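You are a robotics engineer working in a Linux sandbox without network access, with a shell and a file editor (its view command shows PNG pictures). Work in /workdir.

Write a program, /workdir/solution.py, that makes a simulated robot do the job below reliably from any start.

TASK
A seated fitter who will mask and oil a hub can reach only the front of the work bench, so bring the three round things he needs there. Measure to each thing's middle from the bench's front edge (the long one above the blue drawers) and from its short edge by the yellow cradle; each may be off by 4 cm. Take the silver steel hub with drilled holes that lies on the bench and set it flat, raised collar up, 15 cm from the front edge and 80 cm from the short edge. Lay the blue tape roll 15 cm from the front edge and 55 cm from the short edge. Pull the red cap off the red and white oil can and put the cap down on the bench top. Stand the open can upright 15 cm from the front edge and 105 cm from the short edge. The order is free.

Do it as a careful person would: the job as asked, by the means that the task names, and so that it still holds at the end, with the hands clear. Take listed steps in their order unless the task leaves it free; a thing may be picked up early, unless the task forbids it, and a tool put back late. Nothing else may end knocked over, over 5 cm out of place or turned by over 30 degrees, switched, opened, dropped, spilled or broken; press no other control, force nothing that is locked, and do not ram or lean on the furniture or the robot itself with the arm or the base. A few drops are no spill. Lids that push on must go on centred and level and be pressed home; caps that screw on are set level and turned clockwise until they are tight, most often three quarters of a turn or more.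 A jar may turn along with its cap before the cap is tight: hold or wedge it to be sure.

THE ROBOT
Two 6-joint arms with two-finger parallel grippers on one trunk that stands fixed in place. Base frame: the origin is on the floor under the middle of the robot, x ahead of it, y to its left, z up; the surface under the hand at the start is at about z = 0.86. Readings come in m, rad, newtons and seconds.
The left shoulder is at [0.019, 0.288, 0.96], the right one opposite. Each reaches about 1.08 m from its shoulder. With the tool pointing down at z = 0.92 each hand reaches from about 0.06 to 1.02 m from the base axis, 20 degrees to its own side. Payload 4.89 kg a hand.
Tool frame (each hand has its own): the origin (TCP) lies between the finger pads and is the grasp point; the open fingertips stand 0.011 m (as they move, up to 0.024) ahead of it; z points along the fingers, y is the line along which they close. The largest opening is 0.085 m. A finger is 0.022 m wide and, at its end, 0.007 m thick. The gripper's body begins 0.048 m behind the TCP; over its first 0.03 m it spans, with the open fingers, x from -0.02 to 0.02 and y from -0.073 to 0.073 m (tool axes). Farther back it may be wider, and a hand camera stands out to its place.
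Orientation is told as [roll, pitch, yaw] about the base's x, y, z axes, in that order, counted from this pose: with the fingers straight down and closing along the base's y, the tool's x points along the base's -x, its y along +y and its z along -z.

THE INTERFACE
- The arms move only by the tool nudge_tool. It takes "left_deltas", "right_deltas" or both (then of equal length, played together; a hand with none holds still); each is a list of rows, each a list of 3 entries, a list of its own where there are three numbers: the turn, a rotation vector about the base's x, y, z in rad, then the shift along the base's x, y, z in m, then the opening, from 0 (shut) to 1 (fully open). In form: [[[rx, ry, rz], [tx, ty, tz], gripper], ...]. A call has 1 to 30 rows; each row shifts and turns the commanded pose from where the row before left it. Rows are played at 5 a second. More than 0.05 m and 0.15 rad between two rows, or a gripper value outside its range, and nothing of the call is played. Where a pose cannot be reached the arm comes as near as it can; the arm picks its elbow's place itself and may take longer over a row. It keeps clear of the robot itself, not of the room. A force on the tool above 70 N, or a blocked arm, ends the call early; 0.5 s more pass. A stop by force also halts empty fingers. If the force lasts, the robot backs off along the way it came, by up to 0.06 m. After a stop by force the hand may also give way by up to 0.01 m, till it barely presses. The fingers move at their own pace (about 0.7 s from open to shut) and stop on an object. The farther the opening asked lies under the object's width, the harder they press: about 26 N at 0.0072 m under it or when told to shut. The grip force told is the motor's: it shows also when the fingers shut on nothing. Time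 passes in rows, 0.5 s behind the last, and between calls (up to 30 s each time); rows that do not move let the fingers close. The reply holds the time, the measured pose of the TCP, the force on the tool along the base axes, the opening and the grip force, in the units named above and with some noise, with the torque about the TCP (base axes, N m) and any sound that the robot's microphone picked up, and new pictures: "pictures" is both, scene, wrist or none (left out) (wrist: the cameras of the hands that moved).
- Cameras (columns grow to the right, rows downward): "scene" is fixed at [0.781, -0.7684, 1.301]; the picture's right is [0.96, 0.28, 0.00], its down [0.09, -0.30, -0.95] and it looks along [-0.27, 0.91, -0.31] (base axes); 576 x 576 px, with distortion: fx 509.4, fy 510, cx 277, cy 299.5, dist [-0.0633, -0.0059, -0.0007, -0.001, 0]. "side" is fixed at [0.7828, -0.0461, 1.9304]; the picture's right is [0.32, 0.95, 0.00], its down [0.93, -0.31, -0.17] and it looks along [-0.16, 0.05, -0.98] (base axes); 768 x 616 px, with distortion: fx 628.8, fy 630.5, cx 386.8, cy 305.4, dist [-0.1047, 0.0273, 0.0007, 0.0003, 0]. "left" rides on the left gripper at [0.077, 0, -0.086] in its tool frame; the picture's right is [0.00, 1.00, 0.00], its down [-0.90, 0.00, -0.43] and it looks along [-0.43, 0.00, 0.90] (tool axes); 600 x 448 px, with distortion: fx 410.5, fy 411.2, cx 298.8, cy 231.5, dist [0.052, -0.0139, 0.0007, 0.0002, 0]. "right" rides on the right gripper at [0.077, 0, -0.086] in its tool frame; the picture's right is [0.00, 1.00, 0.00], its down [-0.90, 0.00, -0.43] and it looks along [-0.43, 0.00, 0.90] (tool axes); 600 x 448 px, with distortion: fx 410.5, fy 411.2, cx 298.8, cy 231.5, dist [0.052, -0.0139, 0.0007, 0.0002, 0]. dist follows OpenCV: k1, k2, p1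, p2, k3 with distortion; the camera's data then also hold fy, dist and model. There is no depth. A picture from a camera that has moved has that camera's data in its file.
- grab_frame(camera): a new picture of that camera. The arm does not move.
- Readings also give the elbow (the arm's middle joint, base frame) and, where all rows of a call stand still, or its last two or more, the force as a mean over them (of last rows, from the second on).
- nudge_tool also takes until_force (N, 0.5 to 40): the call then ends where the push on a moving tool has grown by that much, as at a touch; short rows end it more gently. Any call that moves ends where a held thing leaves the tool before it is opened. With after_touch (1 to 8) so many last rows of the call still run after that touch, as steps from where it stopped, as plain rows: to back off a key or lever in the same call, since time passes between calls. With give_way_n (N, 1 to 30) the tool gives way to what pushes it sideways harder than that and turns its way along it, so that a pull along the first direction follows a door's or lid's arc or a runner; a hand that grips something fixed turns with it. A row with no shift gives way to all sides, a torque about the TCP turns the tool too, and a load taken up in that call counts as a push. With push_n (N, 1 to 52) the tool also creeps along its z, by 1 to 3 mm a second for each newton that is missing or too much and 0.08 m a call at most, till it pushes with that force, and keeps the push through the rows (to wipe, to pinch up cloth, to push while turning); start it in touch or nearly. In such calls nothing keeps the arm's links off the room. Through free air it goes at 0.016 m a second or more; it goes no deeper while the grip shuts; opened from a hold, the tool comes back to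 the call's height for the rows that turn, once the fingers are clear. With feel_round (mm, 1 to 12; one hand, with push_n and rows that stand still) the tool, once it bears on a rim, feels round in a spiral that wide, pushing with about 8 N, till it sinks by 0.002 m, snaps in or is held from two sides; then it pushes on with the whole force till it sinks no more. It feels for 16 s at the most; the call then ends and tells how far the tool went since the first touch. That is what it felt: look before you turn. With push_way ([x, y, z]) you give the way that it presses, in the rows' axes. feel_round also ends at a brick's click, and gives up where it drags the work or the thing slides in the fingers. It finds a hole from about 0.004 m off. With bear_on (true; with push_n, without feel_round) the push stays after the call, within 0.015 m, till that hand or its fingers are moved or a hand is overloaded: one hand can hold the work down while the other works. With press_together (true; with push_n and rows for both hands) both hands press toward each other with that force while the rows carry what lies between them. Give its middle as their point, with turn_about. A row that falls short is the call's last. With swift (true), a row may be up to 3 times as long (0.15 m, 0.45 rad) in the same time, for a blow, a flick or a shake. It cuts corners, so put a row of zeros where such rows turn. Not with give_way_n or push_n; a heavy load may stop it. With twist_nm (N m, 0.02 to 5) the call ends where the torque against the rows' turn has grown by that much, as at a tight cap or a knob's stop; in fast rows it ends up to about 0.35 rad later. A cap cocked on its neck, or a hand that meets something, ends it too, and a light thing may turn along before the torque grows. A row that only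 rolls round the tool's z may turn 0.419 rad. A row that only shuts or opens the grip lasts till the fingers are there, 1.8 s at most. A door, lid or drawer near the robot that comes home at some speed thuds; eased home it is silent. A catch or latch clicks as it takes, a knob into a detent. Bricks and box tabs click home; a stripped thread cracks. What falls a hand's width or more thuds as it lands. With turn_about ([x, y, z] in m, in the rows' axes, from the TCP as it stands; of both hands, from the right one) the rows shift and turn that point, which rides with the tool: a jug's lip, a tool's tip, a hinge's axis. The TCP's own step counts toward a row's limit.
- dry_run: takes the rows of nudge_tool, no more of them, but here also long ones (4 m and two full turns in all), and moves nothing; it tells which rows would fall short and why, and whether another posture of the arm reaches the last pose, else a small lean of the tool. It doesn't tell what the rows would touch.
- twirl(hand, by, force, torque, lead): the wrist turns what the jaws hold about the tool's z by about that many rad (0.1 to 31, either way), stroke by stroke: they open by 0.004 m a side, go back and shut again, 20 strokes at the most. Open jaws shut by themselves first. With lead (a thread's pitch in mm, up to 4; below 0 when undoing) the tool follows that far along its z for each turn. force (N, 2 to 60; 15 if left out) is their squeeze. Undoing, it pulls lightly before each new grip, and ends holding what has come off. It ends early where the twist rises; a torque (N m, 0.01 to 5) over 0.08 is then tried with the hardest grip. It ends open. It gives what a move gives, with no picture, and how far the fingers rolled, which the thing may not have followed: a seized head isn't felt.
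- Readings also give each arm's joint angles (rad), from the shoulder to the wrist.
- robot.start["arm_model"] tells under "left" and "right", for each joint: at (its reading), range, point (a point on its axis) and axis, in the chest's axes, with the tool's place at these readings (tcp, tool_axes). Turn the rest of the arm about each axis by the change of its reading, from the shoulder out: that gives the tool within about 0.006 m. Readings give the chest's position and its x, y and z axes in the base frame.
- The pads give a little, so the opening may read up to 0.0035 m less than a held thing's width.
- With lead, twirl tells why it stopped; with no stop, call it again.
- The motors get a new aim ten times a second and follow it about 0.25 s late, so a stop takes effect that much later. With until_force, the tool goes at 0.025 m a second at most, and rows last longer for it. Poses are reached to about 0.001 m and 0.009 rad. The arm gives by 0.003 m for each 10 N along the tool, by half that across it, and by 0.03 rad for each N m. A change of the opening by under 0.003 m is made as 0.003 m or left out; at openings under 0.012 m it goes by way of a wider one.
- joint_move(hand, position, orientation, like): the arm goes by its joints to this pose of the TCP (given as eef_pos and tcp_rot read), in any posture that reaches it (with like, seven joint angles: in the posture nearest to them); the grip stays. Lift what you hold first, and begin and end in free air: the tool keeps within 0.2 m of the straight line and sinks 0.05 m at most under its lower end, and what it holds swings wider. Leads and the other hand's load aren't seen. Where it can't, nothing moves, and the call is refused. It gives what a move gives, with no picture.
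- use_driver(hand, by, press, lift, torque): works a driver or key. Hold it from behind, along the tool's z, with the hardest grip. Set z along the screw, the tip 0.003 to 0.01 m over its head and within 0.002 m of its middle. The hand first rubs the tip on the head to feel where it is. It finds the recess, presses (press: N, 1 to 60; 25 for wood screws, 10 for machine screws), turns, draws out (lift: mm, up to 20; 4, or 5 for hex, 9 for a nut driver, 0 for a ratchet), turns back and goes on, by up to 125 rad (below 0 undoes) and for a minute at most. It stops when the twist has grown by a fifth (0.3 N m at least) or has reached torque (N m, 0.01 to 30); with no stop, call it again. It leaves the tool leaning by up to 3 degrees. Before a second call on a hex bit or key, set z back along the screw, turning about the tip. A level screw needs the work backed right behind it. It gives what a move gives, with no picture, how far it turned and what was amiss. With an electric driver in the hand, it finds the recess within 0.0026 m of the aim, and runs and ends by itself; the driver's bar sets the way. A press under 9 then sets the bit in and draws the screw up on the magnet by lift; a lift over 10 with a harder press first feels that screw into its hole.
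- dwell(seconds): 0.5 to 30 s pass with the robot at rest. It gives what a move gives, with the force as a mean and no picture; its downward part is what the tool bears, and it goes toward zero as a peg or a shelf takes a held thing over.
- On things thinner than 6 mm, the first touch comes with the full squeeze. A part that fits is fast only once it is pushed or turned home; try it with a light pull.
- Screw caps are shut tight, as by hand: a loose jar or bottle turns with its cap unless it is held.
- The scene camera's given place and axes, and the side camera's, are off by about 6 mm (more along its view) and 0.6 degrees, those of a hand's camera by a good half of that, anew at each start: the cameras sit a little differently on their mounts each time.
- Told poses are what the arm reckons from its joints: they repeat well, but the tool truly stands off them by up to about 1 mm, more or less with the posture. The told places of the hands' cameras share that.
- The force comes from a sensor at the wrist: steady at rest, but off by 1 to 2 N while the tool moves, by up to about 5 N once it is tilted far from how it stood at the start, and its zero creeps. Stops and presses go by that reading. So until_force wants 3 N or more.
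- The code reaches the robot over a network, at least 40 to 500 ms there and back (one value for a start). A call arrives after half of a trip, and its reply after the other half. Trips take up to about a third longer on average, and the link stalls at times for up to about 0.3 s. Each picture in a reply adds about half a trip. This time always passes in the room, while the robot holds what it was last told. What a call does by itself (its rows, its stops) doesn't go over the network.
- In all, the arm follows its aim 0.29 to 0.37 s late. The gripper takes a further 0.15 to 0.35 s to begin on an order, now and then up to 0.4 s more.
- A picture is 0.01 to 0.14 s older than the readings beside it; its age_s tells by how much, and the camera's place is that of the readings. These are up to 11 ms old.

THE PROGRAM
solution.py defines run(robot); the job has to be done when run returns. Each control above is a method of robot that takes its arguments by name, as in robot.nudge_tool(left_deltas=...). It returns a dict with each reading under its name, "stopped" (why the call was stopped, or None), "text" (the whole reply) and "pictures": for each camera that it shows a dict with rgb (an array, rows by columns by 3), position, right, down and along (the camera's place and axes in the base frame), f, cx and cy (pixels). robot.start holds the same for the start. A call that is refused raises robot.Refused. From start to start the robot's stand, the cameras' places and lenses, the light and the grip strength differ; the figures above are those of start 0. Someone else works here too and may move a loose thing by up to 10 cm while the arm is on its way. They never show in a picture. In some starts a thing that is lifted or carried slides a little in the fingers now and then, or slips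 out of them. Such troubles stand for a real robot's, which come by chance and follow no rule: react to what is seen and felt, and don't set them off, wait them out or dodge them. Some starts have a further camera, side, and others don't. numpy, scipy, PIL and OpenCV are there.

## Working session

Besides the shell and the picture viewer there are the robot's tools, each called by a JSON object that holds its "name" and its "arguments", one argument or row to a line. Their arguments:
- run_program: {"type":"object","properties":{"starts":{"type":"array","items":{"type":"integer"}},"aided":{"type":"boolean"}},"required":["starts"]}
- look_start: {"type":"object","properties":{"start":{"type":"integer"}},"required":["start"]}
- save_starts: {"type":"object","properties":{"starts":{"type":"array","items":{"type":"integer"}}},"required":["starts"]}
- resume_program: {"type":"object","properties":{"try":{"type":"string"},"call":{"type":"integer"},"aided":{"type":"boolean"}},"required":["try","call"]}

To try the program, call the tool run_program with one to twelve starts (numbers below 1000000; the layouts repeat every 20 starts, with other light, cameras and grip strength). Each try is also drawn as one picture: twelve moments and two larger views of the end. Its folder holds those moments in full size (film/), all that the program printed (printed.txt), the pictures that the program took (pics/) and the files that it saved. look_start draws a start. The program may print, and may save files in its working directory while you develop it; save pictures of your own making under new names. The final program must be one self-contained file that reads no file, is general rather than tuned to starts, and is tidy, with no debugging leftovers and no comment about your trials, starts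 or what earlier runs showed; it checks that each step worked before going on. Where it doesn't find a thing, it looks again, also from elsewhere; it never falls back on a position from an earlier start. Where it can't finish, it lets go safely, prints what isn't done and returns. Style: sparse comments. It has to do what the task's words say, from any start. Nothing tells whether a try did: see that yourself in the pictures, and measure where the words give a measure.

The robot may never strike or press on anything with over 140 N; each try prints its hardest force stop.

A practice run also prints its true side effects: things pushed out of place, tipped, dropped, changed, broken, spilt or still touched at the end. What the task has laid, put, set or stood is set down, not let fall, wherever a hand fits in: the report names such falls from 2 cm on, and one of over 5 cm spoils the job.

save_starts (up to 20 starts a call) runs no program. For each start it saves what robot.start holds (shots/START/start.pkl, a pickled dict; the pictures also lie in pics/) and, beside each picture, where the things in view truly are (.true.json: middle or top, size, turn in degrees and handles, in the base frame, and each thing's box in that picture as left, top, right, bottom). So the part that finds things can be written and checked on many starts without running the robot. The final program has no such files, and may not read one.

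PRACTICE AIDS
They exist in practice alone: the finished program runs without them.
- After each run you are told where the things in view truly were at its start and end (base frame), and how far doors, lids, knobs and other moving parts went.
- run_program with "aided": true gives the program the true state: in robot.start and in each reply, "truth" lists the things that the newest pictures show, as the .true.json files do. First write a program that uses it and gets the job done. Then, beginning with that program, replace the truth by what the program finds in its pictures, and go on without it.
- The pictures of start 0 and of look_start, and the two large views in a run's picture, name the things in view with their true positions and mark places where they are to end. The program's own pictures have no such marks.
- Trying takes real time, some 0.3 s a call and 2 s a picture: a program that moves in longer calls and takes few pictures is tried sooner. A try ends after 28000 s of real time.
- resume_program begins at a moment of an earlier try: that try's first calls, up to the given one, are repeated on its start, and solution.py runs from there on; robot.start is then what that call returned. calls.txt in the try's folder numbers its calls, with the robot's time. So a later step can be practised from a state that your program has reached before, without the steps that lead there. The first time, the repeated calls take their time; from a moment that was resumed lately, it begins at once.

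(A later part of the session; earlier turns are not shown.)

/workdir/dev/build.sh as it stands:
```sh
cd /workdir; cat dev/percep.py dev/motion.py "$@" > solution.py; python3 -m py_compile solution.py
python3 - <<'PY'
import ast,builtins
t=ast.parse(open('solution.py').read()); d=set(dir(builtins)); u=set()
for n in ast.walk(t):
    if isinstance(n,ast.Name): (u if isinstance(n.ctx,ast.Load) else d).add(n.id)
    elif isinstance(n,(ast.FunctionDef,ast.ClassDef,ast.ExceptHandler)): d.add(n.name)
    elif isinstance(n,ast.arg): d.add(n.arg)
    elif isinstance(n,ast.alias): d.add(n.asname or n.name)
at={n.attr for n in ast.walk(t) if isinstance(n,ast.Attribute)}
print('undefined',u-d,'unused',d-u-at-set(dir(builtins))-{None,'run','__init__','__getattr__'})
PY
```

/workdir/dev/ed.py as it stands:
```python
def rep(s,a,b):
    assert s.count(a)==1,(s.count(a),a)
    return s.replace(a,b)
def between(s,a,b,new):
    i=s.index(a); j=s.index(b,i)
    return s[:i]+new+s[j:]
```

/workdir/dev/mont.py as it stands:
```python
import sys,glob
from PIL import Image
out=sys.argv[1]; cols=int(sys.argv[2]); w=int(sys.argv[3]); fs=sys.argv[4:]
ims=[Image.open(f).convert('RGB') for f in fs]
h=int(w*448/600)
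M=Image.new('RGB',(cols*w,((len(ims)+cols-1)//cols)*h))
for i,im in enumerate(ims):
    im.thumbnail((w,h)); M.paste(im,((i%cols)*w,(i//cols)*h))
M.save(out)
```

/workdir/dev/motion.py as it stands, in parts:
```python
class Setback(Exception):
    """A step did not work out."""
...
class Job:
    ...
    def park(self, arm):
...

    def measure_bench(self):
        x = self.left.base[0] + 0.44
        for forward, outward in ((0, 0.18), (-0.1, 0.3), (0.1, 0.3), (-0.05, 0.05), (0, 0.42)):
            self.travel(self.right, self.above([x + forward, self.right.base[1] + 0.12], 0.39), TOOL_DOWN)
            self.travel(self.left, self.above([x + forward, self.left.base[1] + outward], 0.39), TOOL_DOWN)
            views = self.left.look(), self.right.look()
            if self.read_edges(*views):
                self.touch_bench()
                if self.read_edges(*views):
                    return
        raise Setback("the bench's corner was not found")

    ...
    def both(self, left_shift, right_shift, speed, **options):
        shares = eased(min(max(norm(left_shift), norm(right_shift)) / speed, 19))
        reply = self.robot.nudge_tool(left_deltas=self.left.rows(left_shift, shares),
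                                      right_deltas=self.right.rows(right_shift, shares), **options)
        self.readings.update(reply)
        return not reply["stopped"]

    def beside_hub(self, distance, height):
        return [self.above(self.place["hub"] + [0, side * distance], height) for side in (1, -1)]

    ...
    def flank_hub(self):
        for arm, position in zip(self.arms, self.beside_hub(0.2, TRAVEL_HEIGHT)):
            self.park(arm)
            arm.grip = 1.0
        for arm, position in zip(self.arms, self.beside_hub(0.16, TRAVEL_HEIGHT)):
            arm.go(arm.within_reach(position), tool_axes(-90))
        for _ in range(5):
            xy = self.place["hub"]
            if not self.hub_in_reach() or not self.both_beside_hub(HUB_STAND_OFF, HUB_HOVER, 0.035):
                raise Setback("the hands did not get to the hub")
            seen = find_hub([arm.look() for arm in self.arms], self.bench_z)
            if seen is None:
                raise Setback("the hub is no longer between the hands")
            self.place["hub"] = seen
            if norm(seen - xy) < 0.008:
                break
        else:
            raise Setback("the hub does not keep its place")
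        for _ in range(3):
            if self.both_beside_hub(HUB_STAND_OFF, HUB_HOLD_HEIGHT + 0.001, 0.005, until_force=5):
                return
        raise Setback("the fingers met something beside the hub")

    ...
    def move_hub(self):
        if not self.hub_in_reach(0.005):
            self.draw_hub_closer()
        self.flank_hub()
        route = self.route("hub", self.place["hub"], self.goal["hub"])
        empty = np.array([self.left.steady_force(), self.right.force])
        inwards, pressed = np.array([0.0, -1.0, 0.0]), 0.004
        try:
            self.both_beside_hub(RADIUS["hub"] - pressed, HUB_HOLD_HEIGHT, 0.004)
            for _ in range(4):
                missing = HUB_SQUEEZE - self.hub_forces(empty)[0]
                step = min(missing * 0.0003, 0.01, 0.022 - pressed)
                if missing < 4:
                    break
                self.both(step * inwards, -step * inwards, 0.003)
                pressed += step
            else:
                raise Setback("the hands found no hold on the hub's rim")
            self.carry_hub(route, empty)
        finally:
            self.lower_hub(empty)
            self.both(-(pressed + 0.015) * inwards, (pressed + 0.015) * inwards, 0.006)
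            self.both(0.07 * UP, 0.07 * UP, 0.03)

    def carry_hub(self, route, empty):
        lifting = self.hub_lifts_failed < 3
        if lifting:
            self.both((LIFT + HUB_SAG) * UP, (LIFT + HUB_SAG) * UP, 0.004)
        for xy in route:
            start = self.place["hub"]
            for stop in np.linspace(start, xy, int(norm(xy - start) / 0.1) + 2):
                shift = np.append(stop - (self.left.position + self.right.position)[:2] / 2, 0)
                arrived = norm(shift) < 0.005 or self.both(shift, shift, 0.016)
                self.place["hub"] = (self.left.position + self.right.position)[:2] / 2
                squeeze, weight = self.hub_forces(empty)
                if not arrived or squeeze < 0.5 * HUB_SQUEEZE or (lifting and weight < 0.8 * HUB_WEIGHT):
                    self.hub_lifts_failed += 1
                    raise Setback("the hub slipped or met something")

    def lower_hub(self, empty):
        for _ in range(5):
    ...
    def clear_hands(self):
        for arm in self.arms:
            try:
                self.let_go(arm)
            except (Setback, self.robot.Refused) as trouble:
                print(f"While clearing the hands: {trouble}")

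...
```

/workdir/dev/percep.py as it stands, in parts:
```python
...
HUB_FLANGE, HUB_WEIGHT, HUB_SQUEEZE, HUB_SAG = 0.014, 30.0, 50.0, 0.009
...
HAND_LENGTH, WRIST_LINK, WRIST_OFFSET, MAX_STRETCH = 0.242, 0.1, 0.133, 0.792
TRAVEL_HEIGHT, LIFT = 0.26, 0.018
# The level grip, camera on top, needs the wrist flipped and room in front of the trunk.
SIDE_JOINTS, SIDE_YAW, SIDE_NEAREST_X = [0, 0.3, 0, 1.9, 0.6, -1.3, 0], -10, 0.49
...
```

```bash
cd /workdir && cp solution.py dev/solution_before_trim.py && python3 - <<'PY'
exec(open('dev/ed.py').read())
s=open('dev/motion.py').read()
s=rep(s,"""        for arm, position in zip(self.arms, self.beside_hub(0.2, TRAVEL_HEIGHT)):
            self.park(arm)
""","""        for arm in self.arms:
            self.park(arm)
""")
s=rep(s,"""    def measure_bench(self):
""","""    def measure_bench(self):
        \"\"\"Find the front edge and the short edge by the cradle, which is on the robot's left.\"\"\"
""")
s=rep(s,"""        lifting = self.hub_lifts_failed < 3
""","""        lifting, relief = self.hub_lifts_failed < 3, np.zeros(3)
""")
s=rep(s,"""self.both(shift, shift, 0.016)
""","""self.both(shift + relief, shift - relief, 0.016)
""")
s=rep(s,"""                    raise Setback("the hub slipped or met something")
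""","""                    raise Setback("the hub slipped or met something")
                relief[1] = max(squeeze - HUB_SQUEEZE - 3, 0) * ARM_GIVE / 2
""")
s=rep(s,"missing * 0.0003","missing * ARM_GIVE")
open('dev/motion.py','w').write(s)
s=open('dev/percep.py').read()
s=rep(s,"""TRAVEL_HEIGHT, LIFT = 0.26, 0.018
""","""ARM_GIVE = 0.0003
TRAVEL_HEIGHT, LIFT = 0.26, 0.018
""")
open('dev/percep.py','w').write(s)
PY
sh dev/build.sh; wc -l solution.py; ls runs | tail -20; grep -h "hub_forces" runs/013_*/log.txt runs/013_*/*/log.txt 2>/dev/null | head -40
```

```text
undefined set() unused {'_'}
957 solution.py
010_start7
010_start9
011_start17
011_start18
011_start21
011_start22
011_start5
011_start9
012_start17
012_start9
013_start20
013_start21
013_start22
013_start23
013_start24
013_start26
013_start27
013_start28
014_start29
014_start30
191 448.0 steady_force<hub_forces<move_hub  l [0.839 0.1395 0.873] F[3.4 7.2 0.1] o0.0853/1 | r [0.8397 -0.0519 0.8729] F[-0.2 -14.0 1.1] o0.0856/1 
193 450.9 steady_force<hub_forces<move_hub  l [0.8392 0.1396 0.8729] F[0.6 33.6 1.4] o0.0856/2 | r [0.8404 -0.0512 0.8726] F[-6.2 -39.7 2.3] o0.0856/2 
195 453.3 steady_force<hub_forces<move_hub  l [0.8403 0.1401 0.8731] F[0.8 44.1 0.4] o0.0856/2 | r [0.8419 -0.0503 0.8727] F[-3.5 -49.4 1.1] o0.0856/2 
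197 457.3 steady_force<hub_forces<carry_hub  l [0.8406 0.1404 0.8901] F[0.7 44.0 -13.8] o0.0856/2 | r [0.8419 -0.0499 0.8896] F[-0.4 -44.9 -15.9] o0.0856/2 
199 460.9 steady_force<hub_forces<carry_hub  l [0.749 0.1304 0.8902] F[1.1 49.0 -14.0] o0.0856/2 | r [0.7499 -0.0601 0.8892] F[0.5 -49.6 -14.5] o0.0856/2 
201 464.5 steady_force<hub_forces<carry_hub  l [0.6614 0.1213 0.8906] F[0.8 51.8 -13.8] o0.0856/2 | r [0.6619 -0.069 0.8904] F[0.5 -52.4 -15.0] o0.0856/1 
203 468.1 steady_force<hub_forces<carry_hub  l [0.5717 0.1107 0.8911] F[0.5 56.8 -14.5] o0.0856/2 | r [0.5724 -0.0797 0.8906] F[0.6 -57.1 -14.6] o0.0856/1 
204 469.2 steady_force<hub_forces<lower_hub  l [0.5717 0.1107 0.8911] F[0.5 56.9 -14.6] o0.0856/2 | r [0.5724 -0.0797 0.8905] F[0.5 -57.0 -14.5] o0.0856/2 
206 473.4 steady_force<hub_forces<lower_hub  l [0.5715 0.1108 0.873] F[0.5 2.2 0.6] o0.0853/2 | r [0.5722 -0.0799 0.8729] F[-0.5 -1.9 0.6] o0.0853/2 
175 408.0 steady_force<hub_forces<move_hub  l [0.796 0.1358 0.8727] F[-2.0 7.8 0.1] o0.0852/1 | r [0.7965 -0.0552 0.8724] F[-2.1 -14.5 2.4] o0.0852/1 
177 411.0 steady_force<hub_forces<move_hub  l [0.7968 0.1362 0.8727] F[-2.6 34.6 1.1] o0.0856/2 | r [0.7972 -0.0541 0.8723] F[-3.8 -39.4 2.7] o0.0856/1 
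179 413.4 steady_force<hub_forces<move_hub  l [0.7973 0.1363 0.8726] F[-2.1 46.0 3.8] o0.0856/2 | r [0.7975 -0.0539 0.8723] F[-3.4 -48.8 2.4] o0.0856/1 
181 417.4 steady_force<hub_forces<carry_hub  l [0.7982 0.1377 0.8896] F[1.2 46.8 -15.2] o0.0856/1 | r [0.7984 -0.0527 0.8887] F[-0.9 -47.1 -14.7] o0.0856/1 
183 421.1 steady_force<hub_forces<carry_hub  l [0.7209 0.0945 0.8902] F[1.1 50.3 -14.9] o0.0856/2 | r [0.7206 -0.096 0.8899] F[-0.2 -50.0 -14.9] o0.0852/1 
185 424.6 steady_force<hub_forces<carry_hub  l [0.6457 0.0541 0.8901] F[0.3 53.6 -14.8] o0.0856/2 | r [0.6451 -0.136 0.8907] F[0.3 -53.3 -14.3] o0.0852/0 
187 428.3 steady_force<hub_forces<carry_hub  l [0.5708 0.0111 0.8896] F[0.2 57.5 -14.8] o0.0856/2 | r [0.5696 -0.1794 0.8907] F[0.7 -56.9 -14.5] o0.0852/1 
188 429.4 steady_force<hub_forces<lower_hub  l [0.5708 0.0111 0.8896] F[0.5 57.5 -14.9] o0.0856/2 | r [0.5696 -0.1794 0.8907] F[0.6 -56.8 -14.6] o0.0852/1 
190 433.6 steady_force<hub_forces<lower_hub  l [0.5719 0.0113 0.8729] F[-0.2 3.2 0.2] o0.0852/0 | r [0.5706 -0.1797 0.8729] F[0.1 -2.9 0.9] o0.0852/0 
184 465.3 steady_force<hub_forces<move_hub  l [0.8329 0.0492 0.873] F[0.2 5.5 -0.2] o0.0853/0 | r [0.8338 -0.1414 0.8726] F[-2.6 -15.8 1.3] o0.0853/0 
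186 468.7 steady_force<hub_forces<move_hub  l [0.8339 0.0499 0.873] F[-3.3 31.8 1.4] o0.0856/0 | r [0.8346 -0.1405 0.8727] F[-4.9 -39.5 1.0] o0.0856/0 
188 471.5 steady_force<hub_forces<move_hub  l [0.8351 0.0506 0.8728] F[-2.2 44.5 0.1] o0.0856/1 | r [0.8356 -0.1398 0.8727] F[-5.8 -49.7 2.1] o0.0856/1 
190 475.9 steady_force<hub_forces<carry_hub  l [0.8354 0.0514 0.8896] F[-1.9 44.8 -15.0] o0.0856/0 | r [0.8357 -0.1386 0.8895] F[1.1 -45.9 -15.1] o0.0856/1 
192 479.9 steady_force<hub_forces<carry_hub  l [0.7445 0.0551 0.8893] F[-0.4 48.7 -14.3] o0.0856/1 | r [0.745 -0.135 0.8901] F[0.6 -49.5 -15.9] o0.0856/0 
194 483.9 steady_force<hub_forces<carry_hub  l [0.6564 0.0581 0.8894] F[-1.4 53.1 -14.0] o0.0853/0 | r [0.6571 -0.132 0.89] F[1.9 -54.4 -15.1] o0.0856/0 
196 487.8 steady_force<hub_forces<carry_hub  l [0.5683 0.0622 0.8903] F[-0.6 55.4 -14.4] o0.0853/0 | r [0.5691 -0.1282 0.891] F[1.0 -56.1 -15.3] o0.0856/0 
197 489.1 steady_force<hub_forces<lower_hub  l [0.5683 0.0622 0.8903] F[-0.3 55.6 -14.0] o0.0853/0 | r [0.5691 -0.1282 0.891] F[0.5 -56.2 -15.3] o0.0856/0 
199 493.7 steady_force<hub_forces<lower_hub  l [0.5685 0.0624 0.873] F[0.3 1.2 0.3] o0.0853/0 | r [0.5686 -0.1283 0.873] F[-0.5 -1.7 0.4] o0.0853/0 
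175 411.0 steady_force<hub_forces<move_hub  l [0.8333 0.0658 0.8723] F[-1.3 9.4 0.7] o0.0851/0 | r [0.8343 -0.1248 0.8723] F[-0.8 -13.9 0.6] o0.0851/1 
177 414.2 steady_force<hub_forces<move_hub  l [0.8344 0.0659 0.8722] F[-3.4 36.5 3.0] o0.0856/0 | r [0.8345 -0.1244 0.8721] F[-3.6 -38.9 1.6] o0.0856/0 
179 416.6 steady_force<hub_forces<move_hub  l [0.8349 0.0659 0.872] F[-3.4 45.5 2.5] o0.0856/0 | r [0.835 -0.1242 0.872] F[-5.4 -48.0 3.2] o0.0856/1 
181 420.8 steady_force<hub_forces<carry_hub  l [0.8353 0.0662 0.8882] F[-1.2 43.8 -14.9] o0.0856/0 | r [0.8361 -0.1241 0.8888] F[2.1 -43.8 -14.3] o0.0856/0 
183 424.6 steady_force<hub_forces<carry_hub  l [0.7449 0.0816 0.8893] F[-0.8 50.0 -14.7] o0.0856/1 | r [0.7456 -0.1088 0.8887] F[1.6 -50.4 -14.0] o0.0851/1 
185 428.4 steady_force<hub_forces<carry_hub  l [0.6576 0.0963 0.8897] F[-0.7 52.8 -14.4] o0.0856/0 | r [0.6587 -0.0939 0.8892] F[1.9 -52.3 -14.2] o0.0851/0 
187 432.2 steady_force<hub_forces<carry_hub  l [0.5707 0.1112 0.8898] F[-0.4 57.4 -15.1] o0.0856/0 | r [0.572 -0.0792 0.889] F[1.6 -57.5 -14.3] o0.0851/0 
188 433.4 steady_force<hub_forces<lower_hub  l [0.5707 0.1112 0.8898] F[-0.2 57.5 -14.9] o0.0856/0 | r [0.572 -0.0792 0.889] F[1.5 -57.6 -14.9] o0.0851/0 
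190 437.8 steady_force<hub_forces<lower_hub  l [0.5703 0.1114 0.8723] F[-0.8 3.5 0.5] o0.0851/0 | r [0.5713 -0.0791 0.8722] F[1.1 -3.0 1.4] o0.0851/0 
174 404.6 steady_force<hub_forces<move_hub  l [0.8102 -0.0278 0.873] F[-2.2 8.6 0.1] o0.0851/0 | r [0.8103 -0.2179 0.8733] F[0.3 -14.0 0.4] o0.0851/2 
176 407.6 steady_force<hub_forces<move_hub  l [0.8109 -0.0279 0.8728] F[-7.3 35.1 2.1] o0.0856/1 | r [0.8112 -0.2172 0.8732] F[1.9 -38.9 0.4] o0.0856/1 
178 409.9 steady_force<hub_forces<move_hub  l [0.8119 -0.0275 0.8725] F[-7.8 45.6 4.4] o0.0856/0 | r [0.8116 -0.2172 0.8731] F[2.4 -48.5 -0.9] o0.0856/3 
180 413.9 steady_force<hub_forces<carry_hub  l [0.8131 -0.0266 0.8889] F[-3.7 46.5 -15.1] o0.0851/0 | r [0.8118 -0.2163 0.8906] F[4.3 -46.0 -15.6] o0.0851/2 
```

{"name": "run_program", "arguments": {
  "starts": [100,101,102,103,104,105,106,107,108,109,110,111],
  "aided": false
}}

```text
start 100: the program ran to its end; ended at 319 s after 135 calls; force stops 0; side effects: none; picture: runs/015_start100/film.png
truly, at the start (base frame, m): drilled steel hub middle [0.82, 0.06, 0.877], turned -90.0 degrees; work bench top [0.84, -0.25, 0.86], turned -90.0 degrees; masking tape middle [0.88, 0.32, 0.872], turned -90.0 degrees; penetrating oil can middle [0.83, -0.18, 0.941], turned -90.0 degrees; lid middle [0.83, -0.18, 1.013], turned -90.0 degrees; left bench drawer middle [0.591, 0.25, 0.731], slid to 0.0 (shut 0.0, open 0.34)
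truly, at the end (base frame, m): drilled steel hub middle [0.572, 0.013, 0.877], turned -90.0 degrees; work bench top [0.84, -0.25, 0.86], turned -90.0 degrees; masking tape middle [0.572, 0.263, 0.872], turned -91.0 degrees; penetrating oil can middle [0.572, -0.237, 0.941], turned -90.0 degrees; lid middle [0.714, -0.239, 0.883], turned -90.0 degrees
truly, parts that move: left bench drawer slides from 0 (shut) to 340 (open) mm: 0 at the start, 0 to 0 on the way, 0 at the end; small spray bottle trigger turns from 0 (shut) to 20 (open) degrees: -0 at the start, -0 to -0 on the way, -0 at the end; feeder index button slides from 0 (shut) to 4 (open) mm: -0 at the start, -0 to -0 on the way, -0 at the end
All done.

start 101: the program ran to its end; ended at 285 s after 134 calls; force stops 0; side effects: none; picture: runs/015_start101/film.png
truly, at the start (base frame, m): drilled steel hub middle [0.82, -0.04, 0.877], turned -90.0 degrees; work bench top [0.84, -0.35, 0.86], turned -90.0 degrees; masking tape middle [0.88, 0.22, 0.872], turned -90.0 degrees; penetrating oil can middle [0.83, -0.28, 0.941], turned -90.0 degrees; lid middle [0.83, -0.28, 1.013], turned -90.0 degrees
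truly, at the end (base frame, m): drilled steel hub middle [0.568, -0.081, 0.877], turned -90.0 degrees; work bench top [0.84, -0.35, 0.86], turned -90.0 degrees; masking tape middle [0.572, 0.169, 0.872], turned -90.0 degrees; penetrating oil can middle [0.567, -0.332, 0.941], turned -90.0 degrees; lid middle [0.694, -0.274, 0.883], turned -90.0 degrees
truly, parts that move: left bench drawer slides from 0 (shut) to 340 (open) mm: 0 at the start, 0 to 0 on the way, 0 at the end; small spray bottle trigger turns from 0 (shut) to 20 (open) degrees: -0 at the start, -0 to -0 on the way, -0 at the end; right bench drawer slides from 0 (shut) to 340 (open) mm: 0 at the start, 0 to 0 on the way, 0 at the end
All done.

start 102: the program ran to its end; ended at 295 s after 146 calls; force stops 0; side effects: none; picture: runs/015_start102/film.png
truly, at the start (base frame, m): drilled steel hub middle [0.82, 0.01, 0.877], turned -90.0 degrees; work bench top [0.84, -0.3, 0.86], turned -90.0 degrees; masking tape middle [0.88, 0.27, 0.872], turned -90.0 degrees; penetrating oil can middle [0.83, -0.23, 0.941], turned -90.0 degrees; lid middle [0.83, -0.23, 1.013], turned -90.0 degrees
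truly, at the end (base frame, m): drilled steel hub middle [0.569, -0.03, 0.877], turned -90.0 degrees; work bench top [0.84, -0.3, 0.86], turned -90.0 degrees; masking tape middle [0.568, 0.221, 0.872], turned -87.0 degrees; penetrating oil can middle [0.568, -0.279, 0.941], turned -91.0 degrees; lid middle [0.712, -0.259, 0.883], turned -91.0 degrees
truly, parts that move: left bench drawer slides from 0 (shut) to 340 (open) mm: 0 at the start, 0 to 0 on the way, 0 at the end; small spray bottle trigger turns from 0 (shut) to 20 (open) degrees: -0 at the start, -0 to -0 on the way, -0 at the end
The can slid down in the fingers; gripping it anew.
All done.

start 103: the program ran to its end; ended at 343 s after 135 calls; force stops 0; side effects: none; picture: runs/015_start103/film.png
truly, at the start (base frame, m): drilled steel hub middle [0.82, 0.06, 0.877], turned -90.0 degrees; work bench top [0.84, -0.25, 0.86], turned -90.0 degrees; masking tape middle [0.88, 0.32, 0.872], turned -90.0 degrees; penetrating oil can middle [0.83, -0.18, 0.941], turned -90.0 degrees; lid middle [0.83, -0.18, 1.013], turned -90.0 degrees
truly, at the end (base frame, m): drilled steel hub middle [0.57, 0.015, 0.877], turned -90.0 degrees; work bench top [0.84, -0.25, 0.86], turned -90.0 degrees; masking tape middle [0.572, 0.266, 0.872], turned -92.0 degrees; penetrating oil can middle [0.57, -0.235, 0.941], turned -90.0 degrees; lid middle [0.713, -0.236, 0.883], turned -90.0 degrees
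truly, parts that move: left bench drawer slides from 0 (shut) to 340 (open) mm: 0 at the start, 0 to 0 on the way, 0 at the end; small spray bottle trigger turns from 0 (shut) to 20 (open) degrees: -0 at the start, -0 to -0 on the way, -0 at the end; right bench drawer slides from 0 (shut) to 340 (open) mm: 0 at the start, 0 to 0 on the way, 0 at the end; feeder index button slides from 0 (shut) to 4 (open) mm: -0 at the start, -0 to -0 on the way, -0 at the end
All done.

start 104: the program ran to its end; ended at 310 s after 134 calls; force stops 0; side effects: none; picture: runs/015_start104/film.png
truly, at the start (base frame, m): drilled steel hub middle [0.82, -0.04, 0.877], turned -90.0 degrees; work bench top [0.84, -0.35, 0.86], turned -90.0 degrees; masking tape middle [0.88, 0.22, 0.872], turned -90.0 degrees; penetrating oil can middle [0.83, -0.28, 0.941], turned -90.0 degrees; lid middle [0.83, -0.28, 1.013], turned -90.0 degrees
truly, at the end (base frame, m): drilled steel hub middle [0.568, -0.086, 0.877], turned -90.0 degrees; work bench top [0.84, -0.35, 0.86], turned -90.0 degrees; masking tape middle [0.569, 0.164, 0.872], turned -91.0 degrees; penetrating oil can middle [0.568, -0.336, 0.941], turned -90.0 degrees; lid middle [0.697, -0.278, 0.883], turned -90.0 degrees
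truly, parts that move: left bench drawer slides from 0 (shut) to 340 (open) mm: 0 at the start, 0 to 0 on the way, 0 at the end; small spray bottle trigger turns from 0 (shut) to 20 (open) degrees: -0 at the start, -0 to -0 on the way, -0 at the end
All done.

start 105: the program ran to its end; ended at 348 s after 154 calls; force stops 0; side effects: none; picture: runs/015_start105/film.png
truly, at the start (base frame, m): drilled steel hub middle [0.82, 0.01, 0.877], turned -90.0 degrees; work bench top [0.84, -0.3, 0.86], turned -90.0 degrees; masking tape middle [0.88, 0.27, 0.872], turned -90.0 degrees; penetrating oil can middle [0.83, -0.23, 0.941], turned -90.0 degrees; lid middle [0.83, -0.23, 1.013], turned -90.0 degrees
truly, at the end (base frame, m): drilled steel hub middle [0.57, -0.036, 0.877], turned -90.0 degrees; work bench top [0.84, -0.3, 0.86], turned -90.0 degrees; masking tape middle [0.575, 0.216, 0.872], turned -87.0 degrees; penetrating oil can middle [0.568, -0.286, 0.941], turned -90.0 degrees; lid middle [0.708, -0.26, 0.883], turned -88.0 degrees
truly, parts that move: left bench drawer slides from 0 (shut) to 340 (open) mm: 0 at the start, 0 to 0 on the way, 0 at the end; small spray bottle trigger turns from 0 (shut) to 20 (open) degrees: -0 at the start, -0 to -0 on the way, -0 at the end; feeder index button slides from 0 (shut) to 4 (open) mm: -0 at the start, -0 to -0 on the way, -0 at the end
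Setback: the tape is no longer under the hand
The can slid down in the fingers; gripping it anew.
All done.

start 106: the program ran to its end; ended at 323 s after 139 calls; force stops 0; side effects: none; picture: runs/015_start106/film.png
truly, at the start (base frame, m): drilled steel hub middle [0.82, 0.06, 0.877], turned -90.0 degrees; work bench top [0.84, -0.25, 0.86], turned -90.0 degrees; masking tape middle [0.88, 0.32, 0.872], turned -90.0 degrees; penetrating oil can middle [0.83, -0.18, 0.941], turned -90.0 degrees; lid middle [0.83, -0.18, 1.013], turned -90.0 degrees
truly, at the end (base frame, m): drilled steel hub middle [0.567, 0.014, 0.877], turned -90.0 degrees; work bench top [0.84, -0.25, 0.86], turned -90.0 degrees; masking tape middle [0.569, 0.264, 0.872], turned -90.0 degrees; penetrating oil can middle [0.568, -0.236, 0.941], turned -90.0 degrees; lid middle [0.71, -0.238, 0.883], turned -90.0 degrees
truly, parts that move: left bench drawer slides from 0 (shut) to 340 (open) mm: 0 at the start, 0 to 0 on the way, 0 at the end; small spray bottle trigger turns from 0 (shut) to 20 (open) degrees: -0 at the start, -0 to -0 on the way, -0 at the end; feeder index button slides from 0 (shut) to 4 (open) mm: -0 at the start, -0 to -0 on the way, -0 at the end
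All done.

start 107: the program ran to its end; ended at 290 s after 134 calls; force stops 0; side effects: none; picture: runs/015_start107/film.png
truly, at the start (base frame, m): drilled steel hub middle [0.82, -0.04, 0.877], turned -90.0 degrees; work bench top [0.84, -0.35, 0.86], turned -90.0 degrees; masking tape middle [0.88, 0.22, 0.872], turned -90.0 degrees; penetrating oil can middle [0.83, -0.28, 0.941], turned -90.0 degrees; lid middle [0.83, -0.28, 1.013], turned -90.0 degrees
truly, at the end (base frame, m): drilled steel hub middle [0.568, -0.082, 0.877], turned -90.0 degrees; work bench top [0.84, -0.35, 0.86], turned -90.0 degrees; masking tape middle [0.569, 0.168, 0.872], turned -91.0 degrees; penetrating oil can middle [0.565, -0.332, 0.941], turned -90.0 degrees; lid middle [0.695, -0.276, 0.883], turned -90.0 degrees
truly, parts that move: left bench drawer slides from 0 (shut) to 340 (open) mm: 0 at the start, 0 to 0 on the way, 0 at the end; small spray bottle trigger turns from 0 (shut) to 20 (open) degrees: -0 at the start, -0 to -0 on the way, -0 at the end; right bench drawer slides from 0 (shut) to 340 (open) mm: 0 at the start, 0 to 0 on the way, 0 at the end
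All done.

start 108: the program ran to its end; ended at 287 s after 134 calls; force stops 0; side effects: none; picture: runs/015_start108/film.png
truly, at the start (base frame, m): drilled steel hub middle [0.82, 0.01, 0.877], turned -90.0 degrees; work bench top [0.84, -0.3, 0.86], turned -90.0 degrees; masking tape middle [0.88, 0.27, 0.872], turned -90.0 degrees; penetrating oil can middle [0.83, -0.23, 0.941], turned -90.0 degrees; lid middle [0.83, -0.23, 1.013], turned -90.0 degrees
truly, at the end (base frame, m): drilled steel hub middle [0.571, -0.034, 0.877], turned -90.0 degrees; work bench top [0.84, -0.3, 0.86], turned -90.0 degrees; masking tape middle [0.571, 0.217, 0.872], turned -85.0 degrees; penetrating oil can middle [0.569, -0.284, 0.941], turned -91.0 degrees; lid middle [0.711, -0.261, 0.883], turned -91.0 degrees
truly, parts that move: left bench drawer slides from 0 (shut) to 340 (open) mm: 0 at the start, 0 to 0 on the way, 0 at the end; small spray bottle trigger turns from 0 (shut) to 20 (open) degrees: -0 at the start, -0 to -0 on the way, -0 at the end
All done.

start 109: the program ran to its end; ended at 324 s after 141 calls; force stops 0; side effects: none; picture: runs/015_start109/film.png
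truly, at the start (base frame, m): drilled steel hub middle [0.82, 0.06, 0.877], turned -90.0 degrees; work bench top [0.84, -0.25, 0.86], turned -90.0 degrees; masking tape middle [0.88, 0.32, 0.872], turned -90.0 degrees; penetrating oil can middle [0.83, -0.18, 0.941], turned -90.0 degrees; lid middle [0.83, -0.18, 1.013], turned -90.0 degrees
truly, at the end (base frame, m): drilled steel hub middle [0.567, 0.013, 0.877], turned -90.0 degrees; work bench top [0.84, -0.25, 0.86], turned -90.0 degrees; masking tape middle [0.569, 0.265, 0.872], turned -89.0 degrees; penetrating oil can middle [0.568, -0.237, 0.941], turned -90.0 degrees; lid middle [0.711, -0.238, 0.883], turned -90.0 degrees
truly, parts that move: left bench drawer slides from 0 (shut) to 340 (open) mm: 0 at the start, 0 to 0 on the way, 0 at the end; small spray bottle trigger turns from 0 (shut) to 20 (open) degrees: -0 at the start, -0 to -0 on the way, -0 at the end; right bench drawer slides from 0 (shut) to 340 (open) mm: 0 at the start, 0 to 0 on the way, 0 at the end; feeder index button slides from 0 (shut) to 4 (open) mm: -0 at the start, -0 to -0 on the way, -0 at the end
All done.

start 110: the program ran to its end; ended at 329 s after 144 calls; force stops 0; side effects: none; picture: runs/015_start110/film.png
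truly, at the start (base frame, m): drilled steel hub middle [0.82, -0.04, 0.877], turned -90.0 degrees; work bench top [0.84, -0.35, 0.86], turned -90.0 degrees; masking tape middle [0.88, 0.22, 0.872], turned -90.0 degrees; penetrating oil can middle [0.83, -0.28, 0.941], turned -90.0 degrees; lid middle [0.83, -0.28, 1.013], turned -90.0 degrees
truly, at the end (base frame, m): drilled steel hub middle [0.568, -0.08, 0.877], turned -90.0 degrees; work bench top [0.84, -0.35, 0.86], turned -90.0 degrees; masking tape middle [0.57, 0.171, 0.872], turned -89.0 degrees; penetrating oil can middle [0.566, -0.33, 0.941], turned -96.0 degrees; lid middle [0.696, -0.271, 0.883], turned -96.0 degrees
truly, parts that move: left bench drawer slides from 0 (shut) to 340 (open) mm: 0 at the start, 0 to 0 on the way, 0 at the end; small spray bottle trigger turns from 0 (shut) to 20 (open) degrees: -0 at the start, -0 to -0 on the way, -0 at the end
The can slid down in the fingers; gripping it anew.
All done.

start 111: the program ran to its end; ended at 281 s after 135 calls; force stops 0; side effects: none; picture: runs/015_start111/film.png
truly, at the start (base frame, m): drilled steel hub middle [0.82, 0.01, 0.877], turned -90.0 degrees; work bench top [0.84, -0.3, 0.86], turned -90.0 degrees; masking tape middle [0.88, 0.27, 0.872], turned -90.0 degrees; penetrating oil can middle [0.83, -0.23, 0.941], turned -90.0 degrees; lid middle [0.83, -0.23, 1.013], turned -90.0 degrees
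truly, at the end (base frame, m): drilled steel hub middle [0.572, -0.033, 0.877], turned -90.0 degrees; work bench top [0.84, -0.3, 0.86], turned -90.0 degrees; masking tape middle [0.571, 0.218, 0.872], turned -91.0 degrees; penetrating oil can middle [0.57, -0.282, 0.941], turned -90.0 degrees; lid middle [0.713, -0.26, 0.883], turned -90.0 degrees
truly, parts that move: left bench drawer slides from 0 (shut) to 340 (open) mm: 0 at the start, 0 to 0 on the way, 0 at the end; small spray bottle trigger turns from 0 (shut) to 20 (open) degrees: -0 at the start, -0 to -0 on the way, -0 at the end; right bench drawer slides from 0 (shut) to 340 (open) mm: 0 at the start, 0 to 0 on the way, 0 at the end
All done.
```

View /workdir/runs/015_start105/film.png

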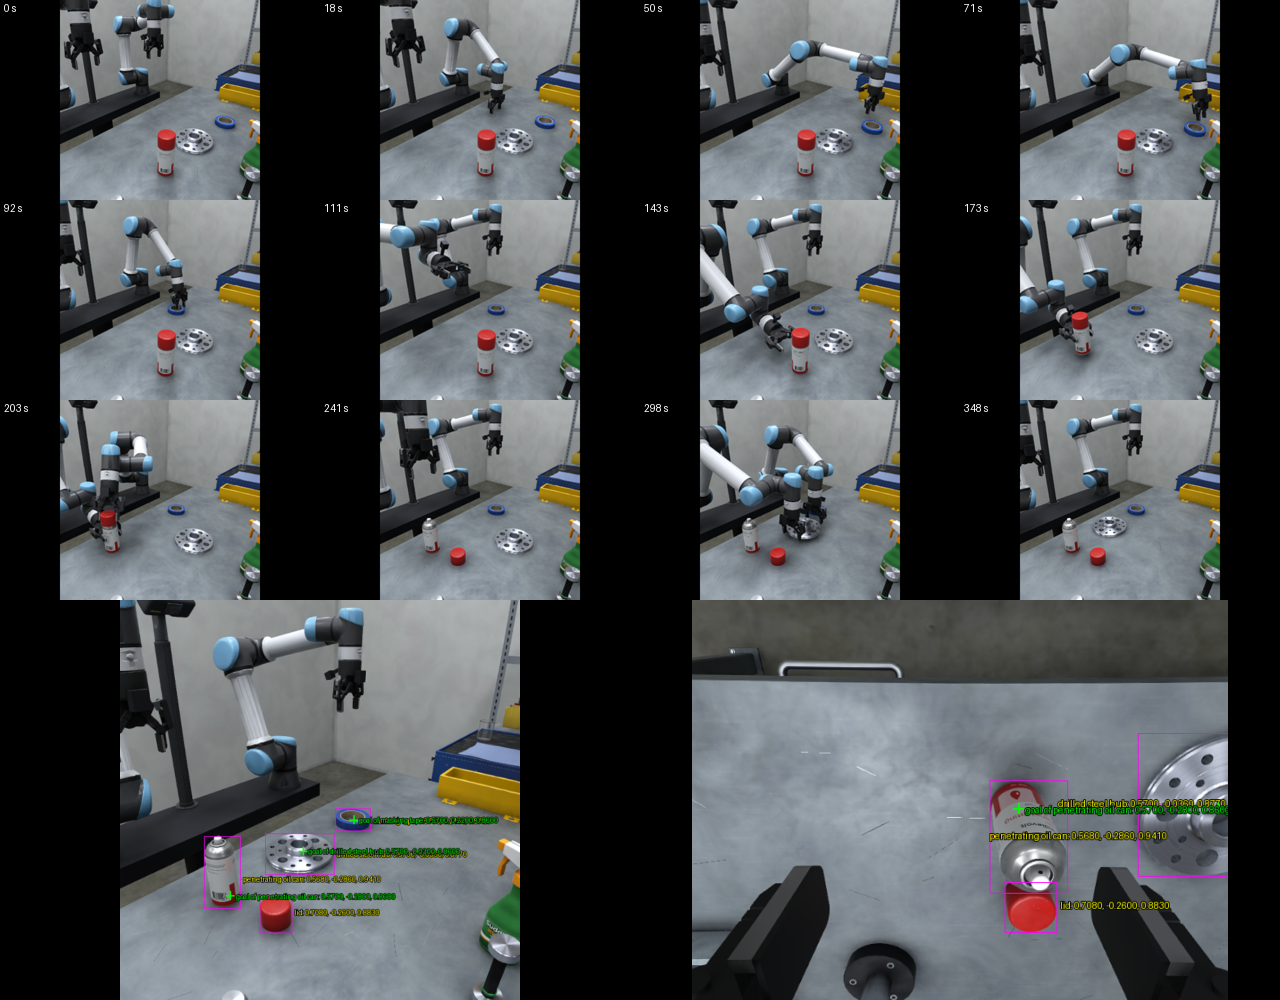

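```bash
cd /workdir && ls runs/015_start105 runs/015_start105/pics | head -70; head -50 runs/015_start105/calls.txt | cut -c1-160
```

```text
runs/015_start105:
calls.txt
film
film.png
pics
printed.txt
solution.py

runs/015_start105/pics:
000_left.json
000_left.png
000_right.json
000_right.png
000_scene.json
000_scene.png
000_side.json
000_side.png
004_left.json
004_left.png
005_right.json
005_right.png
017_right.json
017_right.png
020_right.json
020_right.png
024_left.json
024_left.png
028_left.json
028_left.png
033_left.json
033_left.png
038_left.json
038_left.png
053_left.json
053_left.png
056_right.json
056_right.png
063_right.json
063_right.png
065_right.json
065_right.png
068_right.json
068_right.png
070_right.json
070_right.png
085_right.json
085_right.png
106_left.json
106_left.png
110_left.json
110_left.png
135_right.json
135_right.png
137_right.json
137_right.png
141_left.json
141_left.png
147_left.json
147_left.png
148_right.json
148_right.png
177_right.json
177_right.png
181_left.json
181_left.png
184_right.json
184_right.png
186_right.json
186_right.png
188_right.json
1 1.4 s nudge_tool
2 5.6 s nudge_tool
3 5.8 s grab_frame
4 6.1 s grab_frame
5 11.3 s nudge_tool
6 13.6 s nudge_tool
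7 17.9 s nudge_tool
8 19.4 s nudge_tool
9 22.2 s nudge_tool
10 24.5 s nudge_tool
11 27.0 s nudge_tool
12 28.8 s nudge_tool
13 29.0 s grab_frame
14 31.9 s nudge_tool
15 32.1 s grab_frame
16 36.3 s nudge_tool
17 38.6 s nudge_tool
18 38.8 s grab_frame
19 41.9 s nudge_tool
20 50.2 s nudge_tool
21 50.4 s grab_frame
22 52.7 s nudge_tool
23 56.6 s nudge_tool
24 59.2 s nudge_tool
25 59.4 s grab_frame
26 62.4 s nudge_tool
27 70.6 s nudge_tool
28 70.8 s grab_frame
29 75.0 s nudge_tool
30 77.2 s nudge_tool
31 78.8 s nudge_tool
32 85.7 s nudge_tool
33 88.7 s nudge_tool
34 90.1 s nudge_tool
35 92.0 s nudge_tool
36 93.2 s nudge_tool
37 95.5 s nudge_tool
38 97.5 s nudge_tool
39 97.7 s grab_frame
40 99.8 s nudge_tool
41 102.3 s nudge_tool
42 102.5 s grab_frame
43 104.3 s nudge_tool
44 109.2 s joint_move
45 111.0 s nudge_tool
46 114.5 s nudge_tool
47 114.7 s grab_frame
48 116.5 s nudge_tool
49 116.7 s grab_frame
50 118.4 s nudge_tool
```

```bash
cd /workdir && python3 dev/mont.py /tmp/m105.png 3 420 runs/015_start105/pics/024_left.png runs/015_start105/pics/028_left.png runs/015_start105/pics/033_left.png; cat dev/off.py; cmp solution.py runs/015_start105/solution.py && echo same; grep -n "open(\|pickle\|truth\|import " solution.py; cat runs/015_start1*/printed.txt | sort | uniq -c
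```

```text
import sys,glob,json,os; sys.path.insert(0,'dev')
import percep; from percep import *
CA=np.array([[0,1,0],[-.9033,0,-.4288],[-.4288,0,.9033]])
def pic(f):
    p=json.load(open(f[:-4]+'.json')); p['rgb']=cv2.imread(f)[...,::-1]
    R=np.array([p['right'],p['down'],p['along']]).T@CA
    return p,np.array(p['position'])-R@[.077,0,-.086],R
def views(run):
    cal={}
    for h in('left','right'):
        p,t,R=pic(f'{run}/pics/000_{h}.png'); rgb=p['rgb']; g=np.median(rgb[149:298],axis=(0,1))
        cal[h]=(find_mount_error(p,t,R,.0852),np.array([.97,1,1.02])*g.mean()/g)
    for f in sorted(glob.glob(run+'/pics/*.png')):
        h=f[:-4].split('_')[-1]
        if h in cal and '/000_' not in f:
            p,t,R=pic(f); yield f,View(p,t,R,.0852,*cal[h])
same
2:import cv2
3:import numpy as np
4:from scipy.optimize import least_squares
5:from scipy.spatial.transform import Rotation
     12 All done.
      1 Setback: the tape is no longer under the hand
      3 The can slid down in the fingers; gripping it anew.
```

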